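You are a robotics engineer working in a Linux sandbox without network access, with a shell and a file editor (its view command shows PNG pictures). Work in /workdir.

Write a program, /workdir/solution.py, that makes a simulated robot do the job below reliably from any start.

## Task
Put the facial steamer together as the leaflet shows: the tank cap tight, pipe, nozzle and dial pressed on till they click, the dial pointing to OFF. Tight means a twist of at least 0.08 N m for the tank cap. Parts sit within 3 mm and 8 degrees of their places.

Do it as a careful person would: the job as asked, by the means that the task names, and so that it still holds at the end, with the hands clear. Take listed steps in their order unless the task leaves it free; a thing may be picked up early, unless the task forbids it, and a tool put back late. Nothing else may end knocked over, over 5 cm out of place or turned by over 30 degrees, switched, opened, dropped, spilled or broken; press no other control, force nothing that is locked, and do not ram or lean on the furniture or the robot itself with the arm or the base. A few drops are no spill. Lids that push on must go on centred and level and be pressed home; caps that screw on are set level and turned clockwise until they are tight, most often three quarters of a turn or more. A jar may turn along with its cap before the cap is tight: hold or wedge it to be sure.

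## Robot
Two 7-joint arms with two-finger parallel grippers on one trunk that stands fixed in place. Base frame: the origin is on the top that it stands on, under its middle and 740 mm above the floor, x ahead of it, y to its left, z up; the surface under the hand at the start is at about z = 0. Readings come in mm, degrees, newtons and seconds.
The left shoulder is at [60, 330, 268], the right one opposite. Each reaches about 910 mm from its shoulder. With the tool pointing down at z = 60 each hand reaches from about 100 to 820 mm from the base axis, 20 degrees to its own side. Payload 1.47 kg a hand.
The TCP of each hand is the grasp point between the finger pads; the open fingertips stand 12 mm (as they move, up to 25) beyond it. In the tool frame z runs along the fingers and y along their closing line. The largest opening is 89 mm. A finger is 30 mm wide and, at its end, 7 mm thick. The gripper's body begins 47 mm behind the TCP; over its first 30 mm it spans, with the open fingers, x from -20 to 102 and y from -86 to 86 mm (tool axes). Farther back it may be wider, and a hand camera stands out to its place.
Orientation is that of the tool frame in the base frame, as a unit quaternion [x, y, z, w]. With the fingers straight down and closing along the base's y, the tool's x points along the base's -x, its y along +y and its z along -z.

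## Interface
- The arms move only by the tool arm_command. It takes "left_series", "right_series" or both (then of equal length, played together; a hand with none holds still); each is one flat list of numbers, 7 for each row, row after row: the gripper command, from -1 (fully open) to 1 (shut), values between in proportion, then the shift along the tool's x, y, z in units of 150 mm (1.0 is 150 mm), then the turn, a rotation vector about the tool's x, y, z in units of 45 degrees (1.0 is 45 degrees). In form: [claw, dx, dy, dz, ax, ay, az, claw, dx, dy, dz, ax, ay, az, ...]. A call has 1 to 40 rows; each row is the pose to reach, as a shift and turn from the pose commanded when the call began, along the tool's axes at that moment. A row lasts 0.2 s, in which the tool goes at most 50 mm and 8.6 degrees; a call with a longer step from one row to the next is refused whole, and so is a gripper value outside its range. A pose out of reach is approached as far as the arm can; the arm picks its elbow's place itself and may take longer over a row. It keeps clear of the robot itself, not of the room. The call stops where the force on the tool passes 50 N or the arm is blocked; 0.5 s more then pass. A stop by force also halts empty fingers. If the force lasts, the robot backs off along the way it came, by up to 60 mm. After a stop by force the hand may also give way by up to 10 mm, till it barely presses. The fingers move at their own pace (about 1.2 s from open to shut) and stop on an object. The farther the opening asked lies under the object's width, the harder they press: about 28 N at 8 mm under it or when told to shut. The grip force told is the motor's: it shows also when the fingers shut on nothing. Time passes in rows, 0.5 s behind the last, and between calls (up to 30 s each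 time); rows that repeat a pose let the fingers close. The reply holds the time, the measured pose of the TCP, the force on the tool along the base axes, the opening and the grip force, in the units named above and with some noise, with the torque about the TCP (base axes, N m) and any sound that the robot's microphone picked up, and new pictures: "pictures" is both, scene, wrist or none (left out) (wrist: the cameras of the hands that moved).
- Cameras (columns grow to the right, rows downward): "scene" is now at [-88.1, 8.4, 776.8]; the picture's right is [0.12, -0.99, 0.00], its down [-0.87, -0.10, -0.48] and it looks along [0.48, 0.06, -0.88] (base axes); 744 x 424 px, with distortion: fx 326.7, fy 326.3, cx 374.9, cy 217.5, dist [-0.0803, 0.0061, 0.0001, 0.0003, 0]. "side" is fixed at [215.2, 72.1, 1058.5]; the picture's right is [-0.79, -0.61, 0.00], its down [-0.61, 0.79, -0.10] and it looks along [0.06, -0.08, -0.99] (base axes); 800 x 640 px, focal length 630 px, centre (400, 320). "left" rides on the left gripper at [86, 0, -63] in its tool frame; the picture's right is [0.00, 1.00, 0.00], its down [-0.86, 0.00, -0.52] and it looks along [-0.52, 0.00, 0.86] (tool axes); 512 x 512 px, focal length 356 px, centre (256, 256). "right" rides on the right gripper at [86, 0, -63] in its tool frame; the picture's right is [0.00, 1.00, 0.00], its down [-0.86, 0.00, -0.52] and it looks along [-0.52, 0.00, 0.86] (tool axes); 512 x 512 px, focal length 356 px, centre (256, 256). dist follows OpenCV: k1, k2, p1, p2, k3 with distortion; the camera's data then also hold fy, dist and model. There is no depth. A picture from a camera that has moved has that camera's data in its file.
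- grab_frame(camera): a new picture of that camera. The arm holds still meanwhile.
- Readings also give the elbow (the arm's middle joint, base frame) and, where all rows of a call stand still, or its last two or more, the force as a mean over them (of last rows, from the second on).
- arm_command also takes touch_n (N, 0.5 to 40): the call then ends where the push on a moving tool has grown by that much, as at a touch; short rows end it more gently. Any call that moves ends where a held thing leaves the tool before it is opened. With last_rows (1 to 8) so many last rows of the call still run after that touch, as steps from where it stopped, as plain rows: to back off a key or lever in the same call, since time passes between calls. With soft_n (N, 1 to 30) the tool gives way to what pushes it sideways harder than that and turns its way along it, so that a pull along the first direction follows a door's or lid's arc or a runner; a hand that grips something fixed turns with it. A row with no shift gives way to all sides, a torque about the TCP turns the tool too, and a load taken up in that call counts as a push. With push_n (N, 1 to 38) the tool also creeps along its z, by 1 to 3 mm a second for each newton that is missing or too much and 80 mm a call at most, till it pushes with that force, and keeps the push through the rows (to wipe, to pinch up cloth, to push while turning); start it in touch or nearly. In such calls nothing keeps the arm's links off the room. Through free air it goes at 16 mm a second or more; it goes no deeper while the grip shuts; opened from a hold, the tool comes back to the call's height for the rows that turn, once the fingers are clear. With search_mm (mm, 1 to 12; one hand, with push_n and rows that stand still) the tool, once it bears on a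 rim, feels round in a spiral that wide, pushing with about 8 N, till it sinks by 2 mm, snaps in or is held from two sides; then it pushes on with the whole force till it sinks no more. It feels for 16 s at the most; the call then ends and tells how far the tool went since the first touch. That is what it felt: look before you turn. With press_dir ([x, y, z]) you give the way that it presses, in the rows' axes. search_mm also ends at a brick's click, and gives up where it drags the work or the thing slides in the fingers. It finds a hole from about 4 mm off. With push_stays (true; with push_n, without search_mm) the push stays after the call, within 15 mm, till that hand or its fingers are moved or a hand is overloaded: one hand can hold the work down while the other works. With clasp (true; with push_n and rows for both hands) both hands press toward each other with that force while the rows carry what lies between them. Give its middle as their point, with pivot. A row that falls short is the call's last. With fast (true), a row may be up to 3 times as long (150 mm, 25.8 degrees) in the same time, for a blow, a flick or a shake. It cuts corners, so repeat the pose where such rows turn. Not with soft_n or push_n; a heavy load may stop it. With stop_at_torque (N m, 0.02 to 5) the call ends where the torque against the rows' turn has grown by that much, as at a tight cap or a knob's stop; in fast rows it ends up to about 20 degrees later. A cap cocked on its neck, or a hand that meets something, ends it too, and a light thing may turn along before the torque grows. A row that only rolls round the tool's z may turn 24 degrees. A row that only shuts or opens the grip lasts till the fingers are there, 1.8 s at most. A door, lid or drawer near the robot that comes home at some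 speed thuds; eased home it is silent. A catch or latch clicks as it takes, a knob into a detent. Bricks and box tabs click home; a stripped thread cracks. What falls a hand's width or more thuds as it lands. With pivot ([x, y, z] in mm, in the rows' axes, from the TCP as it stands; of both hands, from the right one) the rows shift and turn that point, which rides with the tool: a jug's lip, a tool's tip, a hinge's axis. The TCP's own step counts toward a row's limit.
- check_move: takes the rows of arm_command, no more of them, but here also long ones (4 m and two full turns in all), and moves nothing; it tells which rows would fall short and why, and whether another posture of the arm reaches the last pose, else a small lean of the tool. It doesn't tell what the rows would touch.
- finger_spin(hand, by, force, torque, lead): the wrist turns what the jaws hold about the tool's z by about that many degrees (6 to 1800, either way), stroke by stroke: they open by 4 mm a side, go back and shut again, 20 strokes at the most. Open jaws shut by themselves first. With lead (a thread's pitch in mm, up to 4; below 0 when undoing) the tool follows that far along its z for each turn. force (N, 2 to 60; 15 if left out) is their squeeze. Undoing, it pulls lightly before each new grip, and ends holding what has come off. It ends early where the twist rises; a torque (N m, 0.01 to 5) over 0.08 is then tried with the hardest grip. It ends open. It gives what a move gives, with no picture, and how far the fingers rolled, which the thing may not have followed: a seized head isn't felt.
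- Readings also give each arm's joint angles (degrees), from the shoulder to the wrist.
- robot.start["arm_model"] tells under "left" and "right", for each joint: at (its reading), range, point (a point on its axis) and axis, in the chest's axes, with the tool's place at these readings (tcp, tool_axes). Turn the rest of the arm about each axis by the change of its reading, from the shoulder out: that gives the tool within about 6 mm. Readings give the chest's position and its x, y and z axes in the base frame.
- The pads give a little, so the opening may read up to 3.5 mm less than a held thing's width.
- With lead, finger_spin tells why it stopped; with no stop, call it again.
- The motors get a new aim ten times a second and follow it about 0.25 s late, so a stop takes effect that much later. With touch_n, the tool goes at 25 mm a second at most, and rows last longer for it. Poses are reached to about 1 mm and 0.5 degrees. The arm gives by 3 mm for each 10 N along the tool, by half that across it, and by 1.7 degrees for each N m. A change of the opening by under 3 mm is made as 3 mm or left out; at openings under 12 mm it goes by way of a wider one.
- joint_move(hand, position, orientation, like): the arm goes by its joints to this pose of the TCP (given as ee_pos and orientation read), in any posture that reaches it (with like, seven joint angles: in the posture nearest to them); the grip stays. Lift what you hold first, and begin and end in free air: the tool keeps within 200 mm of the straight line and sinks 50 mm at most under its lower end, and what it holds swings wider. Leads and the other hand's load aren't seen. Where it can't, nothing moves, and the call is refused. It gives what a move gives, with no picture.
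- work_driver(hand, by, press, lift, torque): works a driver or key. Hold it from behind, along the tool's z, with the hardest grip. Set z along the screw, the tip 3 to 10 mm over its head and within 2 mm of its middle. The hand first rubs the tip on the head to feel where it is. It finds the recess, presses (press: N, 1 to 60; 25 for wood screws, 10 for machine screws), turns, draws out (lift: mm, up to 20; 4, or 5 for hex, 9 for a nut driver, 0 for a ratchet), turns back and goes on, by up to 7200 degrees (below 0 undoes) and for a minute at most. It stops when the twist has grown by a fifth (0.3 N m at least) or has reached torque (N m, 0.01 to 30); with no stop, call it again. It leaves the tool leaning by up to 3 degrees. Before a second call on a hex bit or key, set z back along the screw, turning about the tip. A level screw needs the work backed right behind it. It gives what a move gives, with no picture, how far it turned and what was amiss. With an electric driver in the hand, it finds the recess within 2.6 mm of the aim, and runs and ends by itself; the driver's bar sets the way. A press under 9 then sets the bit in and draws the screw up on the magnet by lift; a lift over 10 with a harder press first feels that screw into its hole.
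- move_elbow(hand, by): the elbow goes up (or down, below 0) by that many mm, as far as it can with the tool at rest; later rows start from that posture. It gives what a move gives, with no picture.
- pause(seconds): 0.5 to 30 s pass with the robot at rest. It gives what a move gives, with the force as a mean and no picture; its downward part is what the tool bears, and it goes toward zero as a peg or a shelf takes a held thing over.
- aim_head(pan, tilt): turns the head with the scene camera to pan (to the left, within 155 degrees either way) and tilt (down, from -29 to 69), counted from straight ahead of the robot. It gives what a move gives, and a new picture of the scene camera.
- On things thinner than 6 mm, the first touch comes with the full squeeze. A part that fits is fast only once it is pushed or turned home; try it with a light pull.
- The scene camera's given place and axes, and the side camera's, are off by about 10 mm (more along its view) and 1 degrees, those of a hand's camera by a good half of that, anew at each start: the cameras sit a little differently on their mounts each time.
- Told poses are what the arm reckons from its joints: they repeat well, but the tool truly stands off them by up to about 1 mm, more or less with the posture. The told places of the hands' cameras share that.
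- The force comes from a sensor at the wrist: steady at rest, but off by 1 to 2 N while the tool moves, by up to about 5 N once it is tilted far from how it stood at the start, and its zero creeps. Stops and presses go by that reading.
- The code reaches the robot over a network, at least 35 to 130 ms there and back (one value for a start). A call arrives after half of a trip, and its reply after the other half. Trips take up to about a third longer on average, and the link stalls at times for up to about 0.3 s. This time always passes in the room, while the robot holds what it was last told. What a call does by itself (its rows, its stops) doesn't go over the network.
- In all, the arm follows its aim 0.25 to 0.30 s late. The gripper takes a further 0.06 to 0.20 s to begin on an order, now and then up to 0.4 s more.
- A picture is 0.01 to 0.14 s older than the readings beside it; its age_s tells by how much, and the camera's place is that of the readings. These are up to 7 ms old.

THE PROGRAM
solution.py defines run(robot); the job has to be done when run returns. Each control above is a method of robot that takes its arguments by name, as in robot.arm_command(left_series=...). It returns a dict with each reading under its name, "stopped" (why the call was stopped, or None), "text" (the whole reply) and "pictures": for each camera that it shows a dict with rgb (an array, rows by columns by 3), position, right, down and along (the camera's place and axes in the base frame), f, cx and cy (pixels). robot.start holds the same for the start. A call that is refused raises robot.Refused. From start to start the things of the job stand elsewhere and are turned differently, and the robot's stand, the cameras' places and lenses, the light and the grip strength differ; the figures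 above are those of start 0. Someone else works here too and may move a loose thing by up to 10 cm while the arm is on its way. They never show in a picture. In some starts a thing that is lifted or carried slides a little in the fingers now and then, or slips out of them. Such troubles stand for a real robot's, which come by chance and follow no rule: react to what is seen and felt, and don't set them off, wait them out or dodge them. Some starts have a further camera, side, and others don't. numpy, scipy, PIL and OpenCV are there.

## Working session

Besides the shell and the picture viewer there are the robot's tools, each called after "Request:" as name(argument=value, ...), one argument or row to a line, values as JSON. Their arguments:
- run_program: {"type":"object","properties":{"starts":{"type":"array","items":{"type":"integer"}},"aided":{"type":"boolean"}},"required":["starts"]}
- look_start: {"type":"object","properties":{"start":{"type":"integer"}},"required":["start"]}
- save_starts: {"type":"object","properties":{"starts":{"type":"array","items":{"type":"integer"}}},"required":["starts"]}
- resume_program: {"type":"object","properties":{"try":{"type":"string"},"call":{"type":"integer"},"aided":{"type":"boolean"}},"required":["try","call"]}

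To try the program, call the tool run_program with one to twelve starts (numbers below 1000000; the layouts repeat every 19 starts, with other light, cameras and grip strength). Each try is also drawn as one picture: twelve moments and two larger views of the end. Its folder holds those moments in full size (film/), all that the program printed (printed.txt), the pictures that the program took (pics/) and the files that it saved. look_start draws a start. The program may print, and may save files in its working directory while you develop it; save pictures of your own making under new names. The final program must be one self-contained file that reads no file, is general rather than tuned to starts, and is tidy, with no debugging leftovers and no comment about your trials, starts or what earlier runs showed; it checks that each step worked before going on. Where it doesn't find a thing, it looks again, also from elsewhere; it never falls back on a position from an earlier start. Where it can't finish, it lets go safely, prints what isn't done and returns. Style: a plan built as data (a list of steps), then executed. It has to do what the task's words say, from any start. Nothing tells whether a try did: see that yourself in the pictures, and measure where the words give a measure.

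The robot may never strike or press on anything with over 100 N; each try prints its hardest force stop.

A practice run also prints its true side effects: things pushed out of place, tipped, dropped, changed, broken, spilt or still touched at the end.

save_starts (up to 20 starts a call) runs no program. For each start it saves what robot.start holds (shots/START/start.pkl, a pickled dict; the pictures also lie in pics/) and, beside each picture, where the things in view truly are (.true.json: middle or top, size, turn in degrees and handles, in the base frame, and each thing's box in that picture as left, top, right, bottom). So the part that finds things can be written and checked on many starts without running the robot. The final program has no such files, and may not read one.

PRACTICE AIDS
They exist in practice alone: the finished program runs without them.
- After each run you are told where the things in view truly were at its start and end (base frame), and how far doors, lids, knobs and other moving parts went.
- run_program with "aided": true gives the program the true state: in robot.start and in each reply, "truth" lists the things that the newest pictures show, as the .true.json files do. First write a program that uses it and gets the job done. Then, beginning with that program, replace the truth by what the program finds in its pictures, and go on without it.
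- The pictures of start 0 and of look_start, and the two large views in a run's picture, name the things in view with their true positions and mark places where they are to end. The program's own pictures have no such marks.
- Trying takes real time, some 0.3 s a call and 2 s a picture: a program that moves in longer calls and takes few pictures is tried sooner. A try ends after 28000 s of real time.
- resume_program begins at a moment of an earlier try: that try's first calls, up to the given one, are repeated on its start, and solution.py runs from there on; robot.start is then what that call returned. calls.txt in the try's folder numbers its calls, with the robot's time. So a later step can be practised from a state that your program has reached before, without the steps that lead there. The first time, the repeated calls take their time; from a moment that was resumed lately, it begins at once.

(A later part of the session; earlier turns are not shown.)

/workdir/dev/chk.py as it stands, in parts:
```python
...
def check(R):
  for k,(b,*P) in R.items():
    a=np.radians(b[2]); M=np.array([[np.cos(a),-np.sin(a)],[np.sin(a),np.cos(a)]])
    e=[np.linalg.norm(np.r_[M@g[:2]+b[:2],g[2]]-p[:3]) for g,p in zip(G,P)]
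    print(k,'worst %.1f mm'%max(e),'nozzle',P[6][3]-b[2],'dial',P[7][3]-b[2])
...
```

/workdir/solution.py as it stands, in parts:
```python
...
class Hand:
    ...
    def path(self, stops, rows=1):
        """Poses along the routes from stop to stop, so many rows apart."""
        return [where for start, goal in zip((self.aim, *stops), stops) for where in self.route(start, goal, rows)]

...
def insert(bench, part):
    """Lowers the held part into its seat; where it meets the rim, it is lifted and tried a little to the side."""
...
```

View /workdir/runs/074_start335/film.png

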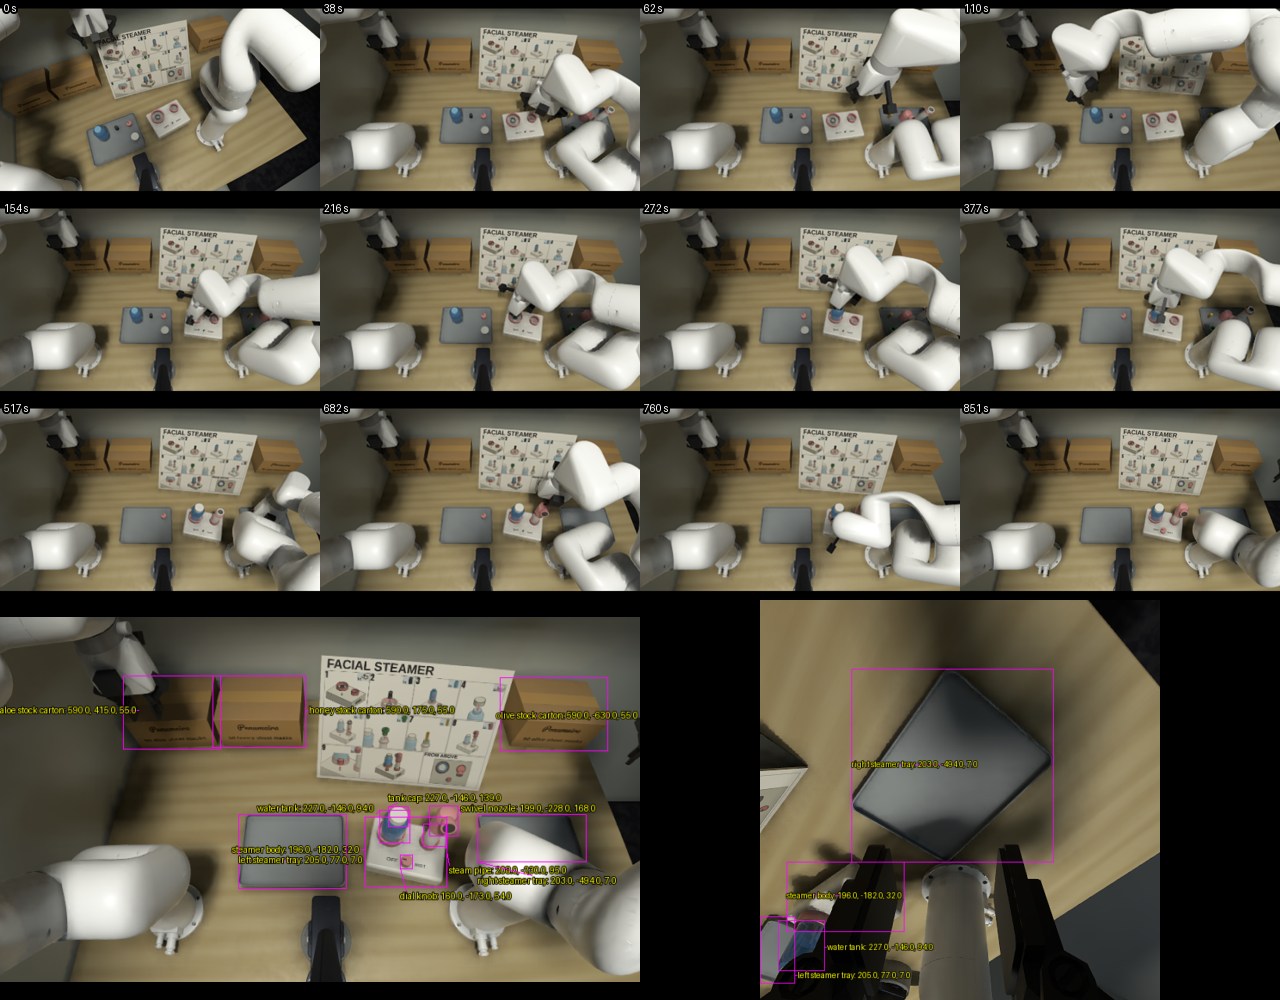

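Request:
run_program(
  starts=[336,337,338,339,340,341,342],
  aided=false,
)

```text
start 336: the program ran to its end; ended at 753 s after 451 calls; force stops 0; side effects: none; picture: runs/075_start336/film.png
truly, at the start (base frame, mm): steamer body middle [193.0, -203.0, 32.0], turned -88.0 degrees; charcoal filter middle [248.0, 57.0, 19.0], turned -91.0 degrees; water tank middle [238.0, 122.0, 53.0], turned -91.0 degrees; aroma basket middle [165.0, -441.0, 18.0], turned -81.0 degrees; aroma wick middle [235.0, -435.0, 23.0], turned -81.0 degrees; tank cap middle [177.0, -7.0, 13.0], turned -91.0 degrees; steam pipe middle [254.0, -589.0, 54.0], turned -81.0 degrees; swivel nozzle middle [233.0, -510.0, 41.0], turned -61.0 degrees; dial knob middle [247.0, -3.0, 13.0], turned -151.0 degrees; steamer leaflet middle [508.0, -239.0, 133.0], turned -86.0 degrees; left steamer tray middle [208.0, 77.0, 7.0], turned -91.0 degrees; honey stock carton middle [590.0, 175.0, 55.0], turned -91.0 degrees; right steamer tray middle [208.0, -521.0, 7.0], turned -81.0 degrees
truly, at the end (base frame, mm): steamer body middle [195.0, -163.0, 32.0], turned -85.0 degrees; charcoal filter middle [213.0, -119.0, 60.0], turned -175.0 degrees; water tank middle [213.0, -120.0, 94.0], turned -71.0 degrees; aroma basket middle [221.0, -205.0, 141.0], turned -1.0 degrees; aroma wick middle [221.0, -206.0, 149.0], turned -17.0 degrees; tank cap middle [213.0, -120.0, 139.0], turned 49.0 degrees; steam pipe middle [221.0, -205.0, 95.0], turned 15.0 degrees; swivel nozzle middle [212.0, -207.0, 168.0], turned -79.0 degrees; dial knob middle [158.0, -167.0, 54.0], turned -85.0 degrees; right steamer tray middle [208.0, -521.0, 7.0], turned -81.0 degrees; aloe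 stock carton middle [590.0, 415.0, 55.0], turned -88.0 degrees; honey stock carton middle [590.0, 175.0, 55.0], turned -91.0 degrees; olive stock carton middle [590.0, -630.0, 55.0], turned -92.0 degrees; left steamer tray middle [208.0, 77.0, 7.0], turned -91.0 degrees; steamer leaflet middle [508.0, -239.0, 133.0], turned -86.0 degrees
The steamer is put together.

start 337: the program ran to its end; ended at 891 s after 478 calls; force stops 0; side effects: none; picture: runs/075_start337/film.png
truly, at the start (base frame, mm): steamer body middle [308.0, 23.0, 32.0], turned -78.0 degrees; charcoal filter middle [345.0, 257.0, 19.0], turned -90.0 degrees; water tank middle [335.0, 322.0, 53.0], turned -90.0 degrees; aroma basket middle [273.0, -208.0, 18.0], turned -80.0 degrees; aroma wick middle [343.0, -200.0, 23.0], turned -80.0 degrees; tank cap middle [275.0, 192.0, 13.0], turned -90.0 degrees; steam pipe middle [366.0, -353.0, 54.0], turned -80.0 degrees; swivel nozzle middle [343.0, -274.0, 41.0], turned -60.0 degrees; dial knob middle [345.0, 197.0, 13.0], turned -150.0 degrees; steamer leaflet middle [564.0, -81.0, 133.0], turned -91.0 degrees; right steamer tray middle [318.0, -286.0, 7.0], turned -80.0 degrees; left steamer tray middle [305.0, 277.0, 7.0], turned -90.0 degrees
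truly, at the end (base frame, mm): steamer body middle [309.0, 23.0, 32.0], turned -78.0 degrees; charcoal filter middle [322.0, 69.0, 60.0], turned -94.0 degrees; water tank middle [322.0, 68.0, 94.0], turned -93.0 degrees; aroma basket middle [339.0, -15.0, 141.0], turned -68.0 degrees; aroma wick middle [340.0, -15.0, 149.0], turned -83.0 degrees; tank cap middle [322.0, 68.0, 139.0], turned -47.0 degrees; steam pipe middle [339.0, -15.0, 95.0], turned -33.0 degrees; swivel nozzle middle [330.0, -17.0, 168.0], turned -78.0 degrees; dial knob middle [272.0, 16.0, 54.0], turned -78.0 degrees; right steamer tray middle [318.0, -286.0, 7.0], turned -80.0 degrees; left steamer tray middle [305.0, 277.0, 7.0], turned -90.0 degrees; olive stock carton middle [690.0, -430.0, 55.0], turned -92.0 degrees; honey stock carton middle [690.0, 375.0, 55.0], turned -91.0 degrees; steamer leaflet middle [564.0, -81.0, 133.0], turned -91.0 degrees; aloe stock carton middle [690.0, 615.0, 55.0], turned -88.0 degrees
Trying to click the pipe into its socket: the pipe left the fingers.
The steamer is put together.

start 338: the program ran to its end; ended at 827 s after 434 calls; force stops 0; side effects: none; picture: runs/075_start338/film.png
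truly, at the start (base frame, mm): steamer body middle [238.0, 81.0, 32.0], turned -88.0 degrees; charcoal filter middle [295.0, 307.0, 19.0], turned -90.0 degrees; water tank middle [285.0, 372.0, 53.0], turned -90.0 degrees; aroma basket middle [221.0, -177.0, 18.0], turned -84.0 degrees; aroma wick middle [291.0, -175.0, 23.0], turned -84.0 degrees; tank cap middle [225.0, 242.0, 13.0], turned -90.0 degrees; steam pipe middle [302.0, -330.0, 54.0], turned -84.0 degrees; swivel nozzle middle [285.0, -249.0, 41.0], turned -64.0 degrees; dial knob middle [295.0, 247.0, 13.0], turned -150.0 degrees; steamer leaflet middle [558.0, 21.0, 133.0], turned -105.0 degrees; left steamer tray middle [255.0, 327.0, 7.0], turned -90.0 degrees; right steamer tray middle [259.0, -259.0, 7.0], turned -84.0 degrees; honey stock carton middle [640.0, 425.0, 55.0], turned -91.0 degrees
truly, at the end (base frame, mm): steamer body middle [238.0, 81.0, 32.0], turned -88.0 degrees; charcoal filter middle [259.0, 124.0, 60.0], turned -73.0 degrees; water tank middle [259.0, 124.0, 94.0], turned 40.0 degrees; aroma basket middle [262.0, 38.0, 141.0], turned -68.0 degrees; aroma wick middle [262.0, 38.0, 149.0], turned -67.0 degrees; tank cap middle [259.0, 124.0, 139.0], turned 85.0 degrees; steam pipe middle [262.0, 38.0, 95.0], turned -22.0 degrees; swivel nozzle middle [253.0, 37.0, 168.0], turned -88.0 degrees; dial knob middle [201.0, 80.0, 54.0], turned -88.0 degrees; right steamer tray middle [259.0, -259.0, 7.0], turned -84.0 degrees; left steamer tray middle [255.0, 327.0, 7.0], turned -90.0 degrees; olive stock carton middle [640.0, -380.0, 55.0], turned -92.0 degrees; honey stock carton middle [640.0, 425.0, 55.0], turned -91.0 degrees; aloe stock carton middle [640.0, 665.0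, 55.0], turned -88.0 degrees
The steamer is put together.

start 339: the program ran to its end; ended at 781 s after 426 calls; force stops 0; side effects: none; picture: runs/075_start339/film.png
truly, at the start (base frame, mm): steamer body middle [265.0, 82.0, 32.0], turned -92.0 degrees; charcoal filter middle [295.0, 307.0, 19.0], turned -90.0 degrees; water tank middle [285.0, 372.0, 53.0], turned -90.0 degrees; aroma basket middle [222.0, -188.0, 18.0], turned -82.0 degrees; aroma wick middle [292.0, -183.0, 23.0], turned -82.0 degrees; tank cap middle [225.0, 242.0, 13.0], turned -90.0 degrees; steam pipe middle [308.0, -338.0, 54.0], turned -82.0 degrees; swivel nozzle middle [289.0, -257.0, 41.0], turned -62.0 degrees; dial knob middle [295.0, 247.0, 13.0], turned -150.0 degrees; steamer leaflet middle [531.0, -4.0, 133.0], turned -77.0 degrees; left steamer tray middle [255.0, 327.0, 7.0], turned -90.0 degrees; right steamer tray middle [263.0, -268.0, 7.0], turned -82.0 degrees; honey stock carton middle [640.0, 425.0, 55.0], turned -91.0 degrees
truly, at the end (base frame, mm): steamer body middle [265.0, 82.0, 32.0], turned -92.0 degrees; charcoal filter middle [289.0, 123.0, 60.0], turned -92.0 degrees; water tank middle [289.0, 122.0, 94.0], turned -98.0 degrees; aroma basket middle [285.0, 37.0, 141.0], turned -70.0 degrees; aroma wick middle [285.0, 37.0, 149.0], turned -70.0 degrees; tank cap middle [289.0, 122.0, 139.0], turned 142.0 degrees; steam pipe middle [285.0, 37.0, 95.0], turned -24.0 degrees; swivel nozzle middle [276.0, 37.0, 168.0], turned -92.0 degrees; dial knob middle [228.0, 83.0, 54.0], turned -92.0 degrees; right steamer tray middle [263.0, -268.0, 7.0], turned -82.0 degrees; left steamer tray middle [255.0, 327.0, 7.0],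 turned -90.0 degrees; olive stock carton middle [640.0, -380.0, 55.0], turned -92.0 degrees; honey stock carton middle [640.0, 425.0, 55.0], turned -91.0 degrees; aloe stock carton middle [640.0, 665.0, 55.0], turned -88.0 degrees; steamer leaflet middle [531.0, -4.0, 133.0], turned -77.0 degrees
The steamer is put together.

start 340: the program ran to its end; ended at 843 s after 446 calls; force stops 0; side effects: none; picture: runs/075_start340/film.png
truly, at the start (base frame, mm): steamer body middle [266.0, 65.0, 32.0], turned -86.0 degrees; charcoal filter middle [295.0, 307.0, 19.0], turned -90.0 degrees; water tank middle [285.0, 372.0, 53.0], turned -90.0 degrees; aroma basket middle [220.0, -168.0, 18.0], turned -92.0 degrees; aroma wick middle [290.0, -175.0, 23.0], turned -92.0 degrees; tank cap middle [225.0, 242.0, 13.0], turned -90.0 degrees; steam pipe middle [279.0, -330.0, 54.0], turned -92.0 degrees; swivel nozzle middle [274.0, -248.0, 41.0], turned -72.0 degrees; dial knob middle [295.0, 247.0, 13.0], turned -150.0 degrees; steamer leaflet middle [531.0, 67.0, 133.0], turned -76.0 degrees; left steamer tray middle [255.0, 327.0, 7.0], turned -90.0 degrees; right steamer tray middle [247.0, -254.0, 7.0], turned -92.0 degrees; honey stock carton middle [640.0, 425.0, 55.0], turned -91.0 degrees; olive stock carton middle [640.0, -380.0, 55.0], turned -92.0 degrees
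truly, at the end (base frame, mm): steamer body middle [266.0, 65.0, 32.0], turned -86.0 degrees; charcoal filter middle [285.0, 108.0, 60.0], turned -71.0 degrees; water tank middle [285.0, 108.0, 94.0], turned -65.0 degrees; aroma basket middle [291.0, 23.0, 141.0], turned -75.0 degrees; aroma wick middle [291.0, 23.0, 149.0], turned -61.0 degrees; tank cap middle [285.0, 108.0, 139.0], turned 159.0 degrees; steam pipe middle [291.0, 23.0, 95.0], turned -31.0 degrees; swivel nozzle middle [282.0, 22.0, 168.0], turned -86.0 degrees; dial knob middle [229.0, 63.0, 54.0], turned -86.0 degrees; right steamer tray middle [247.0, -254.0, 7.0], turned -92.0 degrees; left steamer tray middle [255.0, 327.0, 7.0], turned -90.0 degrees; olive stock carton middle [640.0, -380.0, 55.0], turned -92.0 degrees; honey stock carton middle [640.0, 425.0, 55.0], turned -91.0 degrees; aloe stock carton middle [640.0, 665.0, 55.0], turned -88.0 degrees
Trying to click the nozzle onto the pipe: the nozzle is 11 degrees off.
The steamer is put together.

start 341: the program ran to its end; ended at 790 s after 468 calls; force stops 0; side effects: none; picture: runs/075_start341/film.png
truly, at the start (base frame, mm): steamer body middle [205.0, -201.0, 32.0], turned -81.0 degrees; charcoal filter middle [245.0, 57.0, 19.0], turned -90.0 degrees; water tank middle [235.0, 122.0, 53.0], turned -90.0 degrees; aroma basket middle [175.0, -443.0, 18.0], turned -71.0 degrees; aroma wick middle [243.0, -425.0, 23.0], turned -71.0 degrees; tank cap middle [175.0, -8.0, 13.0], turned -90.0 degrees; steam pipe middle [289.0, -573.0, 54.0], turned -71.0 degrees; swivel nozzle middle [254.0, -498.0, 41.0], turned -51.0 degrees; dial knob middle [245.0, -3.0, 13.0], turned -150.0 degrees; steamer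 leaflet middle [497.0, -242.0, 133.0], turned -89.0 degrees; left steamer tray middle [205.0, 77.0, 7.0], turned -90.0 degrees; honey stock carton middle [590.0, 175.0, 55.0], turned -91.0 degrees; right steamer tray middle [231.0, -513.0, 7.0], turned -71.0 degrees
truly, at the end (base frame, mm): steamer body middle [207.0, -204.0, 32.0], turned -102.0 degrees; charcoal filter middle [238.0, -168.0, 60.0], turned -177.0 degrees; water tank middle [237.0, -168.0, 94.0], turned -61.0 degrees; aroma basket middle [220.0, -252.0, 141.0], turned -7.0 degrees; aroma wick middle [221.0, -252.0, 149.0], turned -23.0 degrees; tank cap middle [237.0, -168.0, 139.0], turned 45.0 degrees; steam pipe middle [220.0, -252.0, 95.0], turned 7.0 degrees; swivel nozzle middle [211.0, -250.0, 168.0], turned -101.0 degrees; dial knob middle [171.0, -197.0, 54.0], turned -103.0 degrees; right steamer tray middle [231.0, -513.0, 7.0], turned -71.0 degrees; aloe stock carton middle [590.0, 415.0, 55.0], turned -88.0 degrees; honey stock carton middle [590.0, 175.0, 55.0], turned -91.0 degrees; left steamer tray middle [205.0, 77.0, 7.0], turned -90.0 degrees; olive stock carton middle [590.0, -630.0, 55.0], turned -92.0 degrees
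The steamer is put together.

start 342: the program ran to its end; ended at 824 s after 429 calls; force stops 0; side effects: none; picture: runs/075_start342/film.png
truly, at the start (base frame, mm): steamer body middle [299.0, 13.0, 32.0], turned -78.0 degrees; charcoal filter middle [345.0, 257.0, 19.0], turned -90.0 degrees; water tank middle [335.0, 322.0, 53.0], turned -90.0 degrees; aroma basket middle [271.0, -175.0, 18.0], turned -95.0 degrees; aroma wick middle [340.0, -186.0, 23.0], turned -95.0 degrees; tank cap middle [275.0, 192.0, 13.0], turned -90.0 degrees; steam pipe middle [321.0, -340.0, 54.0], turned -95.0 degrees; swivel nozzle middle [320.0, -257.0, 41.0], turned -75.0 degrees; dial knob middle [345.0, 197.0, 13.0], turned -150.0 degrees; steamer leaflet middle [590.0, -49.0, 133.0], turned -77.0 degrees; right steamer tray middle [293.0, -262.0, 7.0], turned -95.0 degrees; left steamer tray middle [305.0, 277.0, 7.0], turned -90.0 degrees; olive stock carton middle [690.0, -430.0, 55.0], turned -92.0 degrees
truly, at the end (base frame, mm): steamer body middle [299.0, 13.0, 32.0], turned -78.0 degrees; charcoal filter middle [312.0, 59.0, 60.0], turned -92.0 degrees; water tank middle [312.0, 58.0, 94.0], turned -62.0 degrees; aroma basket middle [330.0, -25.0, 141.0], turned -83.0 degrees; aroma wick middle [330.0, -25.0, 149.0], turned -83.0 degrees; tank cap middle [312.0, 58.0, 139.0], turned -32.0 degrees; steam pipe middle [330.0, -25.0, 95.0], turned -53.0 degrees; swivel nozzle middle [321.0, -27.0, 168.0], turned -77.0 degrees; dial knob middle [263.0, 5.0, 54.0], turned -76.0 degrees; right steamer tray middle [293.0, -262.0, 7.0], turned -95.0 degrees; left steamer tray middle [305.0, 277.0, 7.0], turned -90.0 degrees; olive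 stock carton middle [690.0, -430.0, 55.0], turned -92.0 degrees; honey stock carton middle [690.0, 375.0, 55.0], turned -91.0 degrees; steamer leaflet middle [590.0, -49.0, 133.0], turned -77.0 degrees; aloe stock carton middle [690.0, 615.0, 55.0], turned -88.0 degrees
The steamer is put together.
```

```bash
cd /workdir && md5sum solution.py solution_v11.py runs/075_start342/solution.py && python - <<'EOF'
import sys; sys.path.insert(0,'dev')
from chk import check
check({336:((195,-163,-85),(213,-119,60),(213,-120,94),(221,-205,141),(221,-206,149),(213,-120,139),(221,-205,95),(212,-207,168,-79),(158,-167,54,-85)),
337:((309,23,-78),(322,69,60),(322,68,94),(339,-15,141),(340,-15,149),(322,68,139),(339,-15,95),(330,-17,168,-78),(272,16,54,-78)),
338:((238,81,-88),(259,124,60),(259,124,94),(262,38,141),(262,38,149),(259,124,139),(262,38,95),(253,37,168,-88),(201,80,54,-88)),
339:((265,82,-92),(289,123,60),(289,122,94),(285,37,141),(285,37,149),(289,122,139),(285,37,95),(276,37,168,-92),(228,83,54,-92)),
340:((266,65,-86),(285,108,60),(285,108,94),(291,23,141),(291,23,149),(285,108,139),(291,23,95),(282,22,168,-86),(229,63,54,-86)),
341:((207,-204,-102),(238,-168,60),(237,-168,94),(220,-252,141),(221,-252,149),(237,-168,139),(220,-252,95),(211,-250,168,-101),(171,-197,54,-103)),
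342:((299,13,-78),(312,59,60),(312,58,94),(330,-25,141),(330,-25,149),(312,58,139),(330,-25,95),(321,-27,168,-77),(263,5,54,-76))})
EOF
grep -v "put together" runs/07[45]_start*/printed.txt; grep -nE "open\(|pickle|truth|print\(" solution.py; head -30 solution.py
```

```text
eb7e7dd5a4fb768f1abc69a311333c7b  solution.py
eb7e7dd5a4fb768f1abc69a311333c7b  solution_v11.py
eb7e7dd5a4fb768f1abc69a311333c7b  runs/075_start342/solution.py
336 worst 1.3 mm nozzle 6 dial 0
337 worst 1.1 mm nozzle 0 dial 0
338 worst 0.7 mm nozzle 0 dial 0
339 worst 1.3 mm nozzle 0 dial 0
340 worst 0.6 mm nozzle 0 dial 0
341 worst 1.7 mm nozzle 1 dial -1
342 worst 0.7 mm nozzle 1 dial 2
runs/074_start329/printed.txt:Trying to click the pipe into its socket: the pipe left the fingers.
runs/075_start337/printed.txt:Trying to click the pipe into its socket: the pipe left the fingers.
runs/075_start340/printed.txt:Trying to click the nozzle onto the pipe: the nozzle is 11 degrees off.
2195:        print(f"Trying to {step.aim}: {trouble}.")
2218:            print("Not done: " + "; ".join(left.aim for left in PLAN[number:]) + ".")
2220:    print("The steamer is put together.")
"""Puts the facial steamer together as its leaflet shows.

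The hand cameras find each thing by comparing its edges with a model of it, and touch tells when a part is home.
PLAN, at the end, lists the steps.
"""

import math
from contextlib import suppress
from copy import copy
from dataclasses import dataclass
from functools import cache, cached_property
from itertools import compress, islice, product

import cv2
import numpy as np
from scipy.ndimage import map_coordinates
from scipy.optimize import least_squares
from scipy.spatial.transform import Rotation


# ----------------------------------------------------------------------------
# Poses: 4 x 4 matrices, in mm and degrees
# ----------------------------------------------------------------------------

ORIGIN = np.eye(4)
UP = np.array([0.0, 0.0, 1.0])
LEVEL = np.array([1.0, 1.0, 0.0])


def pose(shift=(0, 0, 0), turn=(0, 0, 0)):
```

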